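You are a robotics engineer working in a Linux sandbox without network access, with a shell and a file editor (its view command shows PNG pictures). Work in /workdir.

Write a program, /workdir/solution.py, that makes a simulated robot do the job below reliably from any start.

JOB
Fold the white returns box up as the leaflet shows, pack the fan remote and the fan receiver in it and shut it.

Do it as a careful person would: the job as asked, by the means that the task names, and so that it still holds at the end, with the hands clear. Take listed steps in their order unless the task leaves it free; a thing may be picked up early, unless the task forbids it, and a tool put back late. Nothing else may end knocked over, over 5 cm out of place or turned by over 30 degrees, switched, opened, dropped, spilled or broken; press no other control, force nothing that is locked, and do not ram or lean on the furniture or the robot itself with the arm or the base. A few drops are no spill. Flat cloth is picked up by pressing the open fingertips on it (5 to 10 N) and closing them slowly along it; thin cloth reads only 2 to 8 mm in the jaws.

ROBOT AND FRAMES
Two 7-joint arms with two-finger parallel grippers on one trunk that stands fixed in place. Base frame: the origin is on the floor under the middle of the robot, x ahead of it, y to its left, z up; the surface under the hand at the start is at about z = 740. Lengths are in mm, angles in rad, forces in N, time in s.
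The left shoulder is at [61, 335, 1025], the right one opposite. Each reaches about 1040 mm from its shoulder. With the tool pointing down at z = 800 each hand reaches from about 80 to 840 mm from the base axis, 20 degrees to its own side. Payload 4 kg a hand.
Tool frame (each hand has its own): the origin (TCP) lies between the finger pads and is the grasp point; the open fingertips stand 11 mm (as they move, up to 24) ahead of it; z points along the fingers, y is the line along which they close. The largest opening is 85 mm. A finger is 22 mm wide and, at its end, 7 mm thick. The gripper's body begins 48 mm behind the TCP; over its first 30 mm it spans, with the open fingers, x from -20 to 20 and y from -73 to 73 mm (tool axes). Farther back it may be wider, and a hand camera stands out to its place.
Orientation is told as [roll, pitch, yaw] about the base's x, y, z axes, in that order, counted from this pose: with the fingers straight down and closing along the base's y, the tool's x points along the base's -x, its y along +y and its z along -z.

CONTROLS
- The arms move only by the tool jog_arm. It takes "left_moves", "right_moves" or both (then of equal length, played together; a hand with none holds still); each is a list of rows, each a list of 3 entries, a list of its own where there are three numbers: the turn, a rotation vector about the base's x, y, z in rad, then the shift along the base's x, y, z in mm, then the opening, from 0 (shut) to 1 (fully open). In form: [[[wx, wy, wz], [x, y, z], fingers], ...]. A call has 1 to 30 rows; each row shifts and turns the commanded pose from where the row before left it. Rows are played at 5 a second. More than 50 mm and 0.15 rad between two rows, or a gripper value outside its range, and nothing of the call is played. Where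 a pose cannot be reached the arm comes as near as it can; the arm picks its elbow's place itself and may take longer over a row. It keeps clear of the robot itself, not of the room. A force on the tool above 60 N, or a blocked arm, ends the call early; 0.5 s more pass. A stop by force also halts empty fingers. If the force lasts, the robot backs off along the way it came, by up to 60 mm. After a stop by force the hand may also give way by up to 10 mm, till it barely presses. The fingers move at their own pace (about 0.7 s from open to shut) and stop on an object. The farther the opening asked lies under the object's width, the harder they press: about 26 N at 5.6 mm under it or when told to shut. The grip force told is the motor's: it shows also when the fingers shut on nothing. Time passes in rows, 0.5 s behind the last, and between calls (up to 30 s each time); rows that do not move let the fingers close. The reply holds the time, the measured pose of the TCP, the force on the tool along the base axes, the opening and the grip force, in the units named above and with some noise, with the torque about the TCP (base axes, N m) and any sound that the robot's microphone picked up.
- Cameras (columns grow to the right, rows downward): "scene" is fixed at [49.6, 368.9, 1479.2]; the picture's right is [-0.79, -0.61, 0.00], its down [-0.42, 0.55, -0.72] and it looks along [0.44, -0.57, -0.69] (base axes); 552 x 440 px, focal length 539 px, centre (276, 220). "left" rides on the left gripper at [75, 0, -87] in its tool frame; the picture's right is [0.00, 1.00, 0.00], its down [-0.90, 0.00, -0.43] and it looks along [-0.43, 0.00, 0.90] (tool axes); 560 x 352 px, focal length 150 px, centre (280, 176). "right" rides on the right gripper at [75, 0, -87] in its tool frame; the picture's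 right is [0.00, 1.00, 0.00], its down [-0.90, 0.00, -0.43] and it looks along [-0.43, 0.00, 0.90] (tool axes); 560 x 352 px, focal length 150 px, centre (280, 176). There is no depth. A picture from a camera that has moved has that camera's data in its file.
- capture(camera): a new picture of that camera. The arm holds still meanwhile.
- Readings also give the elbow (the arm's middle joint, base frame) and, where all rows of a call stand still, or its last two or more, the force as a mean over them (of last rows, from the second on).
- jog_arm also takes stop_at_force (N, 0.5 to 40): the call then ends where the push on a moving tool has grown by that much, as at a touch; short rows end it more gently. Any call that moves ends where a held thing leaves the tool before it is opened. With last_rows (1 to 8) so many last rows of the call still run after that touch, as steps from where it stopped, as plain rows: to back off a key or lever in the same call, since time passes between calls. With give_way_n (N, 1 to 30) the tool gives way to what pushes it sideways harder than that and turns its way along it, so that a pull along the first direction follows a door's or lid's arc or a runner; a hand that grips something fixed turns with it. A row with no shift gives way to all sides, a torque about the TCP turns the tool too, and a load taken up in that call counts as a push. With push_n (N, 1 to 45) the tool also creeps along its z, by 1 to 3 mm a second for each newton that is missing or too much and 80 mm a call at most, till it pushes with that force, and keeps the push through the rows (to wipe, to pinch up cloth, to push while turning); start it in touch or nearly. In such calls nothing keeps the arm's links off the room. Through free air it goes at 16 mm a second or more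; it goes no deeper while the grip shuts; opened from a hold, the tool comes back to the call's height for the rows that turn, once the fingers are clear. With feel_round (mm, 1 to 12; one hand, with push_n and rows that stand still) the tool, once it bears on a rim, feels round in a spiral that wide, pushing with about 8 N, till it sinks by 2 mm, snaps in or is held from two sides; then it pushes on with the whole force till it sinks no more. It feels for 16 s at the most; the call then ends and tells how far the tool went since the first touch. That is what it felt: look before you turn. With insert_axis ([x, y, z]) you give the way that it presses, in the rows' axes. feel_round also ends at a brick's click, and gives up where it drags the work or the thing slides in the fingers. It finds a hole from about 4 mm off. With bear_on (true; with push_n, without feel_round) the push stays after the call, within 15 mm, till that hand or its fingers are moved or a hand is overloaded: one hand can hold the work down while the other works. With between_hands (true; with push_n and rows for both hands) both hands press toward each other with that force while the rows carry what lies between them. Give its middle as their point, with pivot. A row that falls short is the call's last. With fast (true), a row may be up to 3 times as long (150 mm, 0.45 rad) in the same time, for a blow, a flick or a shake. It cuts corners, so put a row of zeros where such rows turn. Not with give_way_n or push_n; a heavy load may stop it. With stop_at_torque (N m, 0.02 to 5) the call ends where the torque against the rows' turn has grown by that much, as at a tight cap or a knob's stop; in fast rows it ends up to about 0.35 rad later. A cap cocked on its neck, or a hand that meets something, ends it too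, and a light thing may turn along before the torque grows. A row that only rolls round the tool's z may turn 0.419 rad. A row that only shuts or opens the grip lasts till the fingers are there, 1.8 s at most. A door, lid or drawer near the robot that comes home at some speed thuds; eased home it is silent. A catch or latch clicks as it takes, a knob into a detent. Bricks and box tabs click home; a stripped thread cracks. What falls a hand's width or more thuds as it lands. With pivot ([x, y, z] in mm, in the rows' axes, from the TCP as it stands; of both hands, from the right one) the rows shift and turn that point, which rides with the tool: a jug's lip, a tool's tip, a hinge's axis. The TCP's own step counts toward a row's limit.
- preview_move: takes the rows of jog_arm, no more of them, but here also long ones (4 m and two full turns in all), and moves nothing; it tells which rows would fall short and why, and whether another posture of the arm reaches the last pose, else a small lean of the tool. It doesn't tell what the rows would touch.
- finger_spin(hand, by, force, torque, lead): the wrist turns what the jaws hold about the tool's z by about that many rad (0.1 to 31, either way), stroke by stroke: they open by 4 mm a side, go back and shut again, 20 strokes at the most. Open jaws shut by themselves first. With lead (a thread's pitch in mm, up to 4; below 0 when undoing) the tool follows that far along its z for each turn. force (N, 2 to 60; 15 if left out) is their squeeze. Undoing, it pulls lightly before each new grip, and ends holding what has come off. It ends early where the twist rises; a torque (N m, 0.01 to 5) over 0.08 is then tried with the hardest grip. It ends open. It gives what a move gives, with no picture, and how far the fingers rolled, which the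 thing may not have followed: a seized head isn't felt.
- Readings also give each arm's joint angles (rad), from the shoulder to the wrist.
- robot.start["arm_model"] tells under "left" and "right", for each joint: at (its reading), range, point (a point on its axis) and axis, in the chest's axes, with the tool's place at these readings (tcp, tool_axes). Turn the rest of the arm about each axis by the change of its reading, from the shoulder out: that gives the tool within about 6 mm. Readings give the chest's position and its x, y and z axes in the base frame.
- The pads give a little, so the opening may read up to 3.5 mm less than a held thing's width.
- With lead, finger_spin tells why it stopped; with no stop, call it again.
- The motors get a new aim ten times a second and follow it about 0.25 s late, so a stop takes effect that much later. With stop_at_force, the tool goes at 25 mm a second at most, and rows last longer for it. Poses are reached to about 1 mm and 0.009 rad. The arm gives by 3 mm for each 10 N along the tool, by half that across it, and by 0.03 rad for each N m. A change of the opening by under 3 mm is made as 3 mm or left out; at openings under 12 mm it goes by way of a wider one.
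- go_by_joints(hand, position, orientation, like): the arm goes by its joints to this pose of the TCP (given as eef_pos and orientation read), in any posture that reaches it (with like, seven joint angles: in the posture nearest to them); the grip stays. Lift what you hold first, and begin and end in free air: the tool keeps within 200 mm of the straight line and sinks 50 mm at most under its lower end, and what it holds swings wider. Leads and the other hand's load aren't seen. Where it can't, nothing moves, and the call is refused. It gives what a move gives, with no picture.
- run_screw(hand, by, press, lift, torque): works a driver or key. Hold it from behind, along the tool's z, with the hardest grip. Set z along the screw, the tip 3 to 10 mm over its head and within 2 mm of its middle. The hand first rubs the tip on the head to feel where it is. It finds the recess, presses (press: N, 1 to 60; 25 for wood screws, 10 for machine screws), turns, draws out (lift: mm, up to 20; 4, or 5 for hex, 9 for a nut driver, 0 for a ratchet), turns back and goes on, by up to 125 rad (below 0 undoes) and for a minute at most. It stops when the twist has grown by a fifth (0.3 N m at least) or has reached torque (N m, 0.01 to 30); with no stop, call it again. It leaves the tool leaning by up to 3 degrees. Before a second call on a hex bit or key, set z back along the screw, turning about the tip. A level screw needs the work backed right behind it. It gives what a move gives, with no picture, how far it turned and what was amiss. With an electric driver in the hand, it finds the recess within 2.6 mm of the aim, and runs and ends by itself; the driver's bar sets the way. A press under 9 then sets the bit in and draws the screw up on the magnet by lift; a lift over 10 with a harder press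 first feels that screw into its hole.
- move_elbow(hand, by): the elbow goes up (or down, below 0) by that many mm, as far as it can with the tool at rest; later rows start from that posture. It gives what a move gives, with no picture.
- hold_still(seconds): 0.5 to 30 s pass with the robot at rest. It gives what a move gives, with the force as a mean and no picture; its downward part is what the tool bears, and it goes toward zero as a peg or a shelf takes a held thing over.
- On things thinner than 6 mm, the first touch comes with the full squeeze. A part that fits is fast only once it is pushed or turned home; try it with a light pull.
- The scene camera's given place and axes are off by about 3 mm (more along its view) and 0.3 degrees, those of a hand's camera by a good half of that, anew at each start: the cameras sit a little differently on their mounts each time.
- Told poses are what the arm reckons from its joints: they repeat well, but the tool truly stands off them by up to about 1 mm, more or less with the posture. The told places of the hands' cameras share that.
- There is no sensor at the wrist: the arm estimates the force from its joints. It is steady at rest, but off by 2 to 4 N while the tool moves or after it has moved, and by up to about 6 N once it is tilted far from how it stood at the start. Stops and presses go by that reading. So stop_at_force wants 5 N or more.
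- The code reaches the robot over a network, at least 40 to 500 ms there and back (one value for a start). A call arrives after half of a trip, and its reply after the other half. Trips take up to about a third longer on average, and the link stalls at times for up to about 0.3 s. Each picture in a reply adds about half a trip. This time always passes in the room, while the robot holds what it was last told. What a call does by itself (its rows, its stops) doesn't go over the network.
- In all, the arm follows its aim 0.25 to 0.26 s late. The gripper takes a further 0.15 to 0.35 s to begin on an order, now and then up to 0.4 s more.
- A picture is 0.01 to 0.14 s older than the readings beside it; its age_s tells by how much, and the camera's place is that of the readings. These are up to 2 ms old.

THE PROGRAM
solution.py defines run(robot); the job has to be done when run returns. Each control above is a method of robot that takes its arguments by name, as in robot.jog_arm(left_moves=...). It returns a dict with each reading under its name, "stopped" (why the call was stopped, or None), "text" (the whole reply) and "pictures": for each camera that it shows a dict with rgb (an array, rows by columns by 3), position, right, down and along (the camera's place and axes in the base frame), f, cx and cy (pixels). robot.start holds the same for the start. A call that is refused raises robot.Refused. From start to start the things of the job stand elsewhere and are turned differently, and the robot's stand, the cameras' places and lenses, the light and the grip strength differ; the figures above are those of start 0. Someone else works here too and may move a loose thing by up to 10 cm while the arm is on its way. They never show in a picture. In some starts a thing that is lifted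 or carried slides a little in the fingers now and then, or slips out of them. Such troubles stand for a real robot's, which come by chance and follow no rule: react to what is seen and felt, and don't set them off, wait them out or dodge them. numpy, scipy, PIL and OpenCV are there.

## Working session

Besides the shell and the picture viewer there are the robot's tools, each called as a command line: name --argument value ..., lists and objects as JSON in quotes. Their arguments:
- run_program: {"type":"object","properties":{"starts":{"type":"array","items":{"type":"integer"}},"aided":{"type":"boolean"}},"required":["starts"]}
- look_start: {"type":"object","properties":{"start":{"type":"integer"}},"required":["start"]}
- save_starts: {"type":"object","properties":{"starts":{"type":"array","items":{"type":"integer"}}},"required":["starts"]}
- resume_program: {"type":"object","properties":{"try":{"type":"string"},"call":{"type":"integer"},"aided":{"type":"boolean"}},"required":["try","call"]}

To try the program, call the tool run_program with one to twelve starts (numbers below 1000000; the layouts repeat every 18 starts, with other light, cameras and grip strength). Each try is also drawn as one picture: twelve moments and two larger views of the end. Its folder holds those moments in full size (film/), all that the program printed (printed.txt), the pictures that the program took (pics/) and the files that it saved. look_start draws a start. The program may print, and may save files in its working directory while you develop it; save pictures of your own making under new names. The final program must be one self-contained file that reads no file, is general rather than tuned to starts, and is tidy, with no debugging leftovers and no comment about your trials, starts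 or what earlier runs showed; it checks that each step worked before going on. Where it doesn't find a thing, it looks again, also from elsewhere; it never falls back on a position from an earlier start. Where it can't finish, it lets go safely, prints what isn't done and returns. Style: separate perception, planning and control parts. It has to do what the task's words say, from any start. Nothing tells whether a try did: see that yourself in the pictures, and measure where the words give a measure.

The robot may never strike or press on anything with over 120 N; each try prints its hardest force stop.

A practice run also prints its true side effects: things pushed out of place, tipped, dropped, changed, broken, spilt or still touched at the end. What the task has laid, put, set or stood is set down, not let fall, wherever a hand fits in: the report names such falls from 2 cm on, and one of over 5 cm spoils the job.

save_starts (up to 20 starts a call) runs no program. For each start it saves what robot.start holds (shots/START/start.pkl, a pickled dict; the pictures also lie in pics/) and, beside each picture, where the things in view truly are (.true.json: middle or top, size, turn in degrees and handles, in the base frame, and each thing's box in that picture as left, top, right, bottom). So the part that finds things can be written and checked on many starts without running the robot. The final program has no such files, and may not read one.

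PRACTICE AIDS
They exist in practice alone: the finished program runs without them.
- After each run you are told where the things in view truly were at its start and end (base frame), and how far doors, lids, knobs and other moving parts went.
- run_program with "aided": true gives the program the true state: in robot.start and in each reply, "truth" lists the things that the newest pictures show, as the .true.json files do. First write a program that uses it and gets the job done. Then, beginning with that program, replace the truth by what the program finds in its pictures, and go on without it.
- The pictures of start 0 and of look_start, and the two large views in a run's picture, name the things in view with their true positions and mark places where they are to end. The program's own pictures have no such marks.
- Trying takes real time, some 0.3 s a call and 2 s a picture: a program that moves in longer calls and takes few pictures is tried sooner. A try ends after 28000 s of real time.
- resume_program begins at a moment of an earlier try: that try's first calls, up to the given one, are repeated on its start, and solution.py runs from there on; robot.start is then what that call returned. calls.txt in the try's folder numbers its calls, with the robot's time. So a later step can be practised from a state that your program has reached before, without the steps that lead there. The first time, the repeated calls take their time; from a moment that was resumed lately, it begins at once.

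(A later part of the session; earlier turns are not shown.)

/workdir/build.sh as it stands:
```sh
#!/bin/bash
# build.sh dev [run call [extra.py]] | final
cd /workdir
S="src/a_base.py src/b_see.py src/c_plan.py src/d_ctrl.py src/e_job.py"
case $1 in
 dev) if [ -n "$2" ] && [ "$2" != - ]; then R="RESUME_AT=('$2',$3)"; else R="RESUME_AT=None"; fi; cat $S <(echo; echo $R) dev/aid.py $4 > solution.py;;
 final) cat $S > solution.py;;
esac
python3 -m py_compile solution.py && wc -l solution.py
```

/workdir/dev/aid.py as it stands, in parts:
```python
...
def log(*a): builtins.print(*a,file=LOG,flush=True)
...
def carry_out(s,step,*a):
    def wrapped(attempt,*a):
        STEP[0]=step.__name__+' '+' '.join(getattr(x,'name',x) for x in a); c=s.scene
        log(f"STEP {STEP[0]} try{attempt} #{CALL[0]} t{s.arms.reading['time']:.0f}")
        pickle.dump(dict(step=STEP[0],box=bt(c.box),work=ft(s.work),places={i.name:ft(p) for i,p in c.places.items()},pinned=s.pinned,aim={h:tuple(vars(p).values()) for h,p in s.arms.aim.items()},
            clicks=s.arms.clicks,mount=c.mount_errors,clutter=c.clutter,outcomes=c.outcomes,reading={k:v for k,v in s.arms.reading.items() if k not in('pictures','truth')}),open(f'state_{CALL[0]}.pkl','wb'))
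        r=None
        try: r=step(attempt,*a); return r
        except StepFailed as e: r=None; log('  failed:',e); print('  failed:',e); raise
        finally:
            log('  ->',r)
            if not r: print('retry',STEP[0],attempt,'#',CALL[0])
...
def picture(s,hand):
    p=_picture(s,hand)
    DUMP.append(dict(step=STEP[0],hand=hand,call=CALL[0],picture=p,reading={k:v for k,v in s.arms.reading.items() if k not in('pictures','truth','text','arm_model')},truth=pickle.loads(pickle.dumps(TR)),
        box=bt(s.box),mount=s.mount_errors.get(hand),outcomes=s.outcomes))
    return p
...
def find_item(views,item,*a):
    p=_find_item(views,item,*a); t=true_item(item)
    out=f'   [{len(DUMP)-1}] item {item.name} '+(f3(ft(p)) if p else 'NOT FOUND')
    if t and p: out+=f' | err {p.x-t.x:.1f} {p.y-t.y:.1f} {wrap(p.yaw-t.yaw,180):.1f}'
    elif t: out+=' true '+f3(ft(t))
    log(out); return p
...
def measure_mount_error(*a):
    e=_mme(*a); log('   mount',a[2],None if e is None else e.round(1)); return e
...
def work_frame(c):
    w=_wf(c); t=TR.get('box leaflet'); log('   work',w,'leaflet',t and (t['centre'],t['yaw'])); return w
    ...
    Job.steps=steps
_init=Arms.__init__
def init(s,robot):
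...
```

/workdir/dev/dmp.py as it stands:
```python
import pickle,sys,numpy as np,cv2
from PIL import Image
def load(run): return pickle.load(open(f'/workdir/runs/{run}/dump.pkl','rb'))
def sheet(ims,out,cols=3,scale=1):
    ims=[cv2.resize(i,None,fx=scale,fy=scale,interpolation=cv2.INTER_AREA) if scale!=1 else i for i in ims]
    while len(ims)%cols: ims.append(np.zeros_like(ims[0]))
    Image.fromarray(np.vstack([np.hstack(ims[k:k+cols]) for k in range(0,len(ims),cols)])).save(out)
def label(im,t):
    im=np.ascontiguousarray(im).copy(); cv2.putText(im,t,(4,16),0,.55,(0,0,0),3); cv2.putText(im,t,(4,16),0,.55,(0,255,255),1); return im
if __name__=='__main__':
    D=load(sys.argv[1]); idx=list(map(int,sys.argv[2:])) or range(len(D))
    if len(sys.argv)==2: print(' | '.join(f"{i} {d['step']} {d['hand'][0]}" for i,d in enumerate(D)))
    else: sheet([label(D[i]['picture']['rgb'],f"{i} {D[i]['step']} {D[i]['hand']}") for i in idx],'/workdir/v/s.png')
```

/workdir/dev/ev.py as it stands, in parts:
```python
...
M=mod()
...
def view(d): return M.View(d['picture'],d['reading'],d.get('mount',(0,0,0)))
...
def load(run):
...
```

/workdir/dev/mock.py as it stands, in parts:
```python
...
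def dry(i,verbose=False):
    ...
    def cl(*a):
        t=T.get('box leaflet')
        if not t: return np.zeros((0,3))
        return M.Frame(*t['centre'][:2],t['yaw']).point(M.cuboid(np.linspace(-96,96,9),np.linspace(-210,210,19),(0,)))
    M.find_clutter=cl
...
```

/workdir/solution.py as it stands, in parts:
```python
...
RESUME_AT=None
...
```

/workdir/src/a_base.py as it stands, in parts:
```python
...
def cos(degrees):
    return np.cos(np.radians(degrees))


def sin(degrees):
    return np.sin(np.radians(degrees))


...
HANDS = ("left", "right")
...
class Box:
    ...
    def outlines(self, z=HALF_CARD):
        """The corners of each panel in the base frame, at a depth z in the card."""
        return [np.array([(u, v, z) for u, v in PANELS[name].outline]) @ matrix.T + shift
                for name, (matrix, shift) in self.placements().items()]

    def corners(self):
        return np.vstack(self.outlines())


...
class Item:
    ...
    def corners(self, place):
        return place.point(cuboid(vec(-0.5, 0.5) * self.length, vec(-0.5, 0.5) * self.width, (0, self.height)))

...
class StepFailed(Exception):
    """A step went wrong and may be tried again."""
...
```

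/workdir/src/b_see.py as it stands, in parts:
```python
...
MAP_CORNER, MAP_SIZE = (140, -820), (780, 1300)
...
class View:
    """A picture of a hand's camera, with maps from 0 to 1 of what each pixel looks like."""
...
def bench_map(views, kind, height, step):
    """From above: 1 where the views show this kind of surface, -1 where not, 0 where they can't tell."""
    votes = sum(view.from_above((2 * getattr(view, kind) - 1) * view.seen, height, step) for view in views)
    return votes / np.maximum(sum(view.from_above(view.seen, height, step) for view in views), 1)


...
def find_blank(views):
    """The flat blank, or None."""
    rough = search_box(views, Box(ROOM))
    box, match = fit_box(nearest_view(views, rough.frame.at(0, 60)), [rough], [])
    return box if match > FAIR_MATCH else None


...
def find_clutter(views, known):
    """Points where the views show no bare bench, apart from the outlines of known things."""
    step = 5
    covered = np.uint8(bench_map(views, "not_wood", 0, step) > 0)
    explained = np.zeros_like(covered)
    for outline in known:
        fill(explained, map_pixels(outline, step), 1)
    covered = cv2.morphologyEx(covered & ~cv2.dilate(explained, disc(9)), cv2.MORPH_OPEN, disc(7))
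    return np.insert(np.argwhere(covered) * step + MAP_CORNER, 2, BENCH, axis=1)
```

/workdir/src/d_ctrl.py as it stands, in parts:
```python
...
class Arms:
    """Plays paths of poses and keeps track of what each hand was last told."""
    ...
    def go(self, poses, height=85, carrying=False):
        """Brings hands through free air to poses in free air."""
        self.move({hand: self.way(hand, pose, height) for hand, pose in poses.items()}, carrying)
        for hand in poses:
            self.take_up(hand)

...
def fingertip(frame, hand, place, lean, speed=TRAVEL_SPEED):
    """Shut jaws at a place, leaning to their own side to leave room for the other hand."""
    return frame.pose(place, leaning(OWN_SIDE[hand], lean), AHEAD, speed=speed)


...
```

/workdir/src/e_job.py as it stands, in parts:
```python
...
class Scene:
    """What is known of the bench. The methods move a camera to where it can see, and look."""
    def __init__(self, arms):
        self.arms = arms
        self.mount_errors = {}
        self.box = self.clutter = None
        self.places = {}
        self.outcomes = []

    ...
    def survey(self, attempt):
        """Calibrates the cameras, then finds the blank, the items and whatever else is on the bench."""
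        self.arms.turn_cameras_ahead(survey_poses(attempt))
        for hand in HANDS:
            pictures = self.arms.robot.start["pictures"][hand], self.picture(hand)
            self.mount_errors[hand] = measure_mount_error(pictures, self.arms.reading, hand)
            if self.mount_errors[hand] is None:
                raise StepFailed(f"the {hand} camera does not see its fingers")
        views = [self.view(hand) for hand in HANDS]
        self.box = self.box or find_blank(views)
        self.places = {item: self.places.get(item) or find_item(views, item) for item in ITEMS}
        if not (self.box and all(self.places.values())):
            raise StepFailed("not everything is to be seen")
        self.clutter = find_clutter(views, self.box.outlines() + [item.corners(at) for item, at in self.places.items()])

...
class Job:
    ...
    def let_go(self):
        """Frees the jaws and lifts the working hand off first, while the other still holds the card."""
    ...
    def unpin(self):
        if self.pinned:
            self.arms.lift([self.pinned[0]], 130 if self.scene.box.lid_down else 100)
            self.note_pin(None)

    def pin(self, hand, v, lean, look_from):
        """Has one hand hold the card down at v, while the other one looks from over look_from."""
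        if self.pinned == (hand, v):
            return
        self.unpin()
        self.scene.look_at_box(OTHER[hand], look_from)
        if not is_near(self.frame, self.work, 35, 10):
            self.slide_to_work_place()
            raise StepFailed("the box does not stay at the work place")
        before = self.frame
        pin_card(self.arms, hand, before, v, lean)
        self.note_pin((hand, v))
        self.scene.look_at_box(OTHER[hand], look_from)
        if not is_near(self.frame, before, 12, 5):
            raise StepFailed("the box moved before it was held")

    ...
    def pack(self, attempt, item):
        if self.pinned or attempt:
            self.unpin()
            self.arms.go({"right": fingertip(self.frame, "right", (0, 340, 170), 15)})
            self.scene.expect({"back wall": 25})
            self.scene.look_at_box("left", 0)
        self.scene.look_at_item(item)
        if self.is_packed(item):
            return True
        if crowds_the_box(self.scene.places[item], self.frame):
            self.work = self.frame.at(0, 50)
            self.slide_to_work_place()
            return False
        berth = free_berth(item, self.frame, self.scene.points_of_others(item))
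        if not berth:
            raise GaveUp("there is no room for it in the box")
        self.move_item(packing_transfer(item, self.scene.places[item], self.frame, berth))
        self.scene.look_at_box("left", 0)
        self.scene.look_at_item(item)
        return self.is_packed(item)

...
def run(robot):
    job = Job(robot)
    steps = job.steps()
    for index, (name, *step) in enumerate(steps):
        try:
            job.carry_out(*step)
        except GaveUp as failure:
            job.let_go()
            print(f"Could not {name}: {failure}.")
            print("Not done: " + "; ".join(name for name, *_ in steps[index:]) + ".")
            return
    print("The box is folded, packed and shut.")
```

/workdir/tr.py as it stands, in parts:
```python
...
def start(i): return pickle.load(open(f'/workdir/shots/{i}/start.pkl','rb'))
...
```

```bash
cd /workdir; python3 dev/mock.py 1 2 3 4 5 6 7 8 9 | sed 's/np.float64//g; s/array//g' | cut -c1-420; grep -n "work" runs/041_start*/log.txt | head; grep -n leaflet runs/041_start*/log.txt
```

```text
1 t 512 calls 230 pics 44 work Frame(x=470.0, y=10, yaw=180) [(('inner_wall', 'left'), ((-0.09), 'press', ([484.,  83., 743.]), ([0.85, 0.9 , 0.  , 2.25, 2.29, 0.73, 3.14])))]
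2 t 512 calls 230 pics 44 work Frame(x=400.0, y=10, yaw=180) [(('ear', 'left'), ((0.07), 'go', ([272., 114., 777.]), ([ 0.79,  0.51,  0.  ,  2.46,  0.02,  0.03, -0.82]))), (('inner_wall', 'left'), ((0.05), 'lock_front_wall', ([414.,  83., 752.]), ([1.03, 0.88, 0.  , 2.38, 2.21, 0.8 , 3.  ]))), (('wing', 'right'), ((0.04), 'go', ([ 307., -216.,  764.]), ([ 0.47,  0.54,  0.  ,  2.49,  0.73,  0.05, -2.77])))]
3 t 513 calls 231 pics 44 work Frame(x=400.0, y=10, yaw=180) [(('ear', 'left'), ((0.07), 'go', ([272., 114., 777.]), ([ 0.79,  0.51,  0.  ,  2.46,  0.02,  0.04, -0.81]))), (('inner_wall', 'left'), ((0.05), 'lock_front_wall', ([414.,  83., 752.]), ([1.03, 0.88, 0.  , 2.38, 2.21, 0.8 , 3.  ]))), (('wing', 'right'), ((0.04), 'go', ([ 307., -216.,  764.]), ([ 0.47,  0.54,  0.  ,  2.49,  0.73,  0.05, -2.77])))]
4 t 511 calls 230 pics 44 work Frame(x=400.0, y=10, yaw=180) [(('ear', 'left'), ((0.07), 'go', ([272., 114., 777.]), ([ 0.79,  0.51,  0.  ,  2.46,  0.02,  0.03, -0.82]))), (('inner_wall', 'left'), ((0.05), 'lock_front_wall', ([414.,  83., 752.]), ([1.03, 0.88, 0.  , 2.38, 2.21, 0.8 , 3.  ]))), (('wing', 'right'), ((0.04), 'go', ([ 307., -216.,  764.]), ([ 0.47,  0.54,  0.  ,  2.49,  0.73,  0.05, -2.77])))]
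5 t 508 calls 230 pics 44 work Frame(x=470.0, y=10, yaw=180) [(('inner_wall', 'left'), ((-0.09), 'press', ([484.,  83., 743.]), ([0.85, 0.9 , 0.  , 2.24, 2.29, 0.73, 3.14])))]
6 t 509 calls 230 pics 44 work Frame(x=400.0, y=10, yaw=180) [(('ear', 'left'), ((0.07), 'go', ([272., 114., 777.]), ([ 0.79,  0.51,  0.  ,  2.46,  0.02,  0.03, -0.81]))), (('inner_wall', 'left'), ((0.05), 'lock_front_wall', ([414.,  83., 752.]), ([1.03, 0.88, 0.  , 2.38, 2.21, 0.8 , 3.  ]))), (('wing', 'right'), ((0.04), 'go', ([ 307., -216.,  764.]), ([ 0.47,  0.54,  0.  ,  2.49,  0.74,  0.05, -2.78])))]
7 t 510 calls 230 pics 44 work Frame(x=470.0, y=10, yaw=180) [(('inner_wall', 'left'), ((-0.09), 'press', ([484.,  83., 743.]), ([0.85, 0.9 , 0.  , 2.25, 2.3 , 0.73, 3.14])))]
8 t 511 calls 230 pics 44 work Frame(x=470.0, y=10, yaw=180) [(('inner_wall', 'left'), ((-0.09), 'press', ([484.,  83., 743.]), ([0.85, 0.9 , 0.  , 2.25, 2.29, 0.73, 3.14])))]
9 t 511 calls 230 pics 44 work Frame(x=400.0, y=10, yaw=180) [(('ear', 'left'), ((0.07), 'go', ([272., 114., 777.]), ([ 0.79,  0.51,  0.  ,  2.46,  0.02,  0.04, -0.82]))), (('inner_wall', 'left'), ((0.05), 'lock_front_wall', ([414.,  83., 752.]), ([1.03, 0.88, 0.  , 2.38, 2.21, 0.8 , 3.  ]))), (('wing', 'right'), ((0.04), 'go', ([ 307., -216.,  764.]), ([ 0.47,  0.54,  0.  ,  2.49,  0.74,  0.05, -2.77])))]
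runs/041_start14/log.txt:5:   leaflet [717.0, -151.0, 873.0] -75.0
runs/041_start3/log.txt:5:   leaflet [720.0, -309.0, 873.0] -86.0
runs/041_start6/log.txt:5:   leaflet [727.0, -239.0, 873.0] -88.0
```

```bash
cd /workdir; cat > dev/v13.py <<'EOF'
from ev import *
ims=[]
for run in sys.argv[1:]:
    D=load(run); d0=[[d for d in D if d['hand']==h][0] for h in M.HANDS]; V=[view(d) for d in d0]
    t0=time.time(); box=M.find_blank(V); pl={i:M.find_item(V,i) for i in M.ITEMS}
    cl=M.find_clutter(V,box.outlines()+[i.corners(p) for i,p in pl.items() if p])
    t=d0[-1]['truth'].get('box leaflet')
    print(run,M.work_frame(cl),t and (t['centre'],t['yaw'],t['centre'][0]-96*abs(M.sin(t['yaw']))-210*abs(M.cos(t['yaw']))-190),[p is not None for p in pl.values()],round(time.time()-t0,1))
    m=M.bench_map(V,'not_wood',0,5); im=np.uint8(np.dstack([(m+1)*100]*3))
    for p in cl: im[int((p[0]-M.MAP_CORNER[0])/5),int((p[1]-M.MAP_CORNER[1])/5),0]=255
    ims.append(label(cv2.resize(im[::-1,::-1],None,fx=2,fy=2),run))
sheet(ims,'/workdir/v/s.png')
EOF
cd dev; python3 v13.py 041_start17 041_start8 041_start14 041_start3 041_start5 041_start6 039_start4 039_start9
```

```text
Traceback (most recent call last):
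  File "/workdir/dev/v13.py", line 8, in <module>
    print(run,M.work_frame(cl),t and (t['centre'],t['yaw'],t['centre'][0]-96*abs(M.sin(t['yaw']))-210*abs(M.cos(t['yaw']))-190),[p is not None for p in pl.values()],round(time.time()-t0,1))
              ~~~~~~~~~~~~^^^^
  File "sol", line 681, in work_frame
OverflowError: cannot convert float infinity to integer
```

```bash
cd /workdir; sed -i 's/np.insert(np.argwhere(covered) \* step + MAP_CORNER, 2, BENCH, axis=1)/np.insert(np.argwhere(covered) * step + vec(*MAP_CORNER), 2, BENCH, axis=1)/' src/b_see.py; sed -i 's/np.linspace(-96,96,9),np.linspace(-210,210,19)/np.linspace(-210,210,19),np.linspace(-96,96,9)/' dev/mock.py; cd dev; python3 v13.py 041_start17 041_start8 041_start14 041_start3 041_start5 041_start6 039_start4 039_start9
```

```text
041_start17 Frame(x=470.0, y=10, yaw=180) None [True, True] 4.0
041_start8 Frame(x=470.0, y=10, yaw=180) None [True, False] 3.8
041_start14 Frame(x=400.0, y=10, yaw=180) ([717.0, -151.0, 873.0], -75.0, np.float64(379.9191212047201)) [True, True] 3.7
041_start3 Frame(x=425.0, y=10, yaw=180) ([720.0, -309.0, 873.0], -86.0, np.float64(419.58499168879064)) [True, True] 3.8
041_start5 Frame(x=470.0, y=10, yaw=180) None [True, True] 3.7
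041_start6 Frame(x=440.0, y=10, yaw=180) ([727.0, -239.0, 873.0], -88.0, np.float64(433.7295862986415)) [True, True] 3.6
039_start4 Frame(x=400.0, y=10, yaw=180) ([722.0, -387.0, 873.0], -73.0, np.float64(378.79668543577384)) [True, True] 3.6
039_start9 Frame(x=450.0, y=10, yaw=180) ([739.0, -332.0, 873.0], -87.0, np.float64(442.14101385254264)) [True, True] 3.6
```

View /workdir/v/s.png

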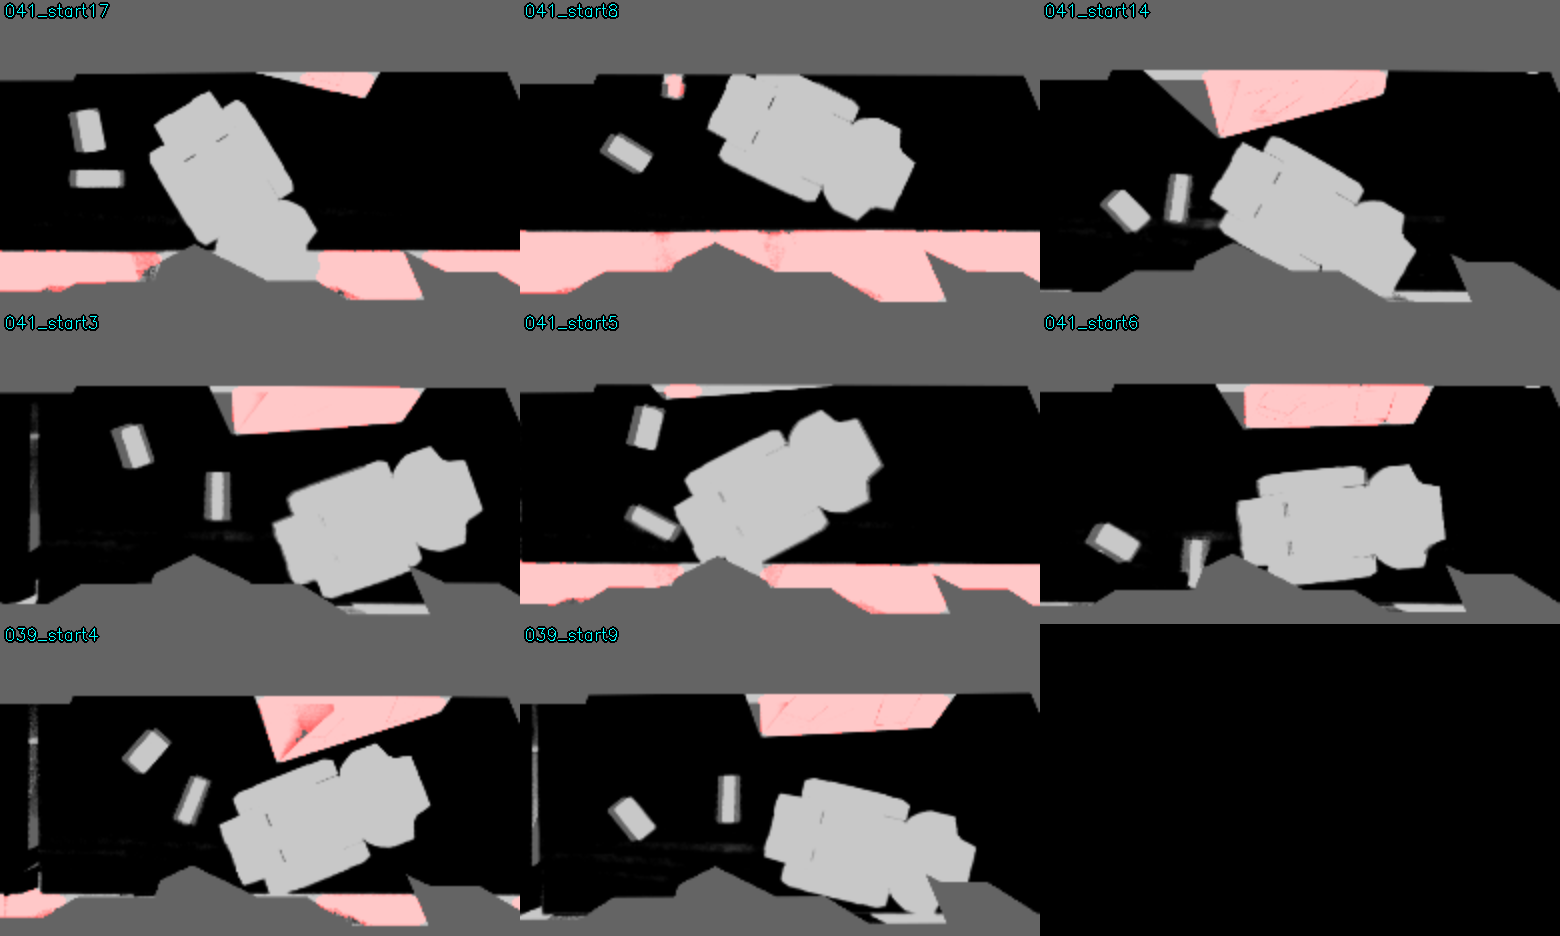

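```bash
cd /workdir; python3 - <<'EOF'
import re
p='src/e_job.py'; s=open(p).read()
s=s.replace('''        for hand in HANDS:
            pictures = self.arms.robot.start["pictures"][hand], self.picture(hand)
            self.mount_errors[hand] = measure_mount_error(pictures, self.arms.reading, hand)
            if self.mount_errors[hand] is None:
                raise StepFailed(f"the {hand} camera does not see its fingers")
        views = [self.view(hand) for hand in HANDS]
''','''        views = []
        for hand in HANDS:
            self.pictures[hand].append(self.picture(hand))
            self.mount_errors[hand] = measure_mount_error(self.pictures[hand], self.arms.reading, hand)
            if self.mount_errors[hand] is None:
                raise StepFailed(f"the {hand} camera does not see its fingers")
            views.append(View(self.pictures[hand][-1], self.arms.reading, self.mount_errors[hand]))
''')
s=s.replace('''        self.mount_errors = {}
''','''        self.pictures = {hand: [arms.robot.start["pictures"][hand]] for hand in HANDS}
        self.mount_errors = {}
''')
s=s.replace('''            self.unpin()
            self.arms.go({"right": fingertip(self.frame, "right", (0, 340, 170), 15)})
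''','''            self.arms.go({"right": fingertip(self.frame, "right", (0, 340, 170), 15)})
            self.unpin()
''')
s=s.replace("        except GaveUp as failure:\n            job.let_go()","        except Exception as failure:\n            job.let_go()")
open(p,'w').write(s)
p='dev/aid.py'; s=open(p).read()
s=s.replace("_init=Arms.__init__","""_sinit=Scene.__init__
def sinit(s,arms):
    if RESUME_AT: arms.robot.start=dict(arms.robot.start,pictures={'left':None,'right':None})
    _sinit(s,arms)
Scene.__init__=sinit
_init=Arms.__init__""")
s=s.replace("""        except StepFailed as e: r=None; log('  failed:',e); print('  failed:',e); raise
""","""        except StepFailed as e: r=None; log('  failed:',e); print('  failed:',str(e)[:80]); raise
        except Exception:
            import traceback; log(traceback.format_exc()); raise
""")
open(p,'w').write(s)
EOF
python3 dev/mock.py 3 4 | cut -c1-100; ./build.sh dev
```

```text
3 t 510 calls 229 pics 42 work Frame(x=419.5849916887905, y=10, yaw=180) [(('ear', 'left'), (np.floa
4 t 508 calls 228 pics 42 work Frame(x=400.0, y=10, yaw=180) [(('ear', 'left'), (np.float64(0.07), '
1706 solution.py
```

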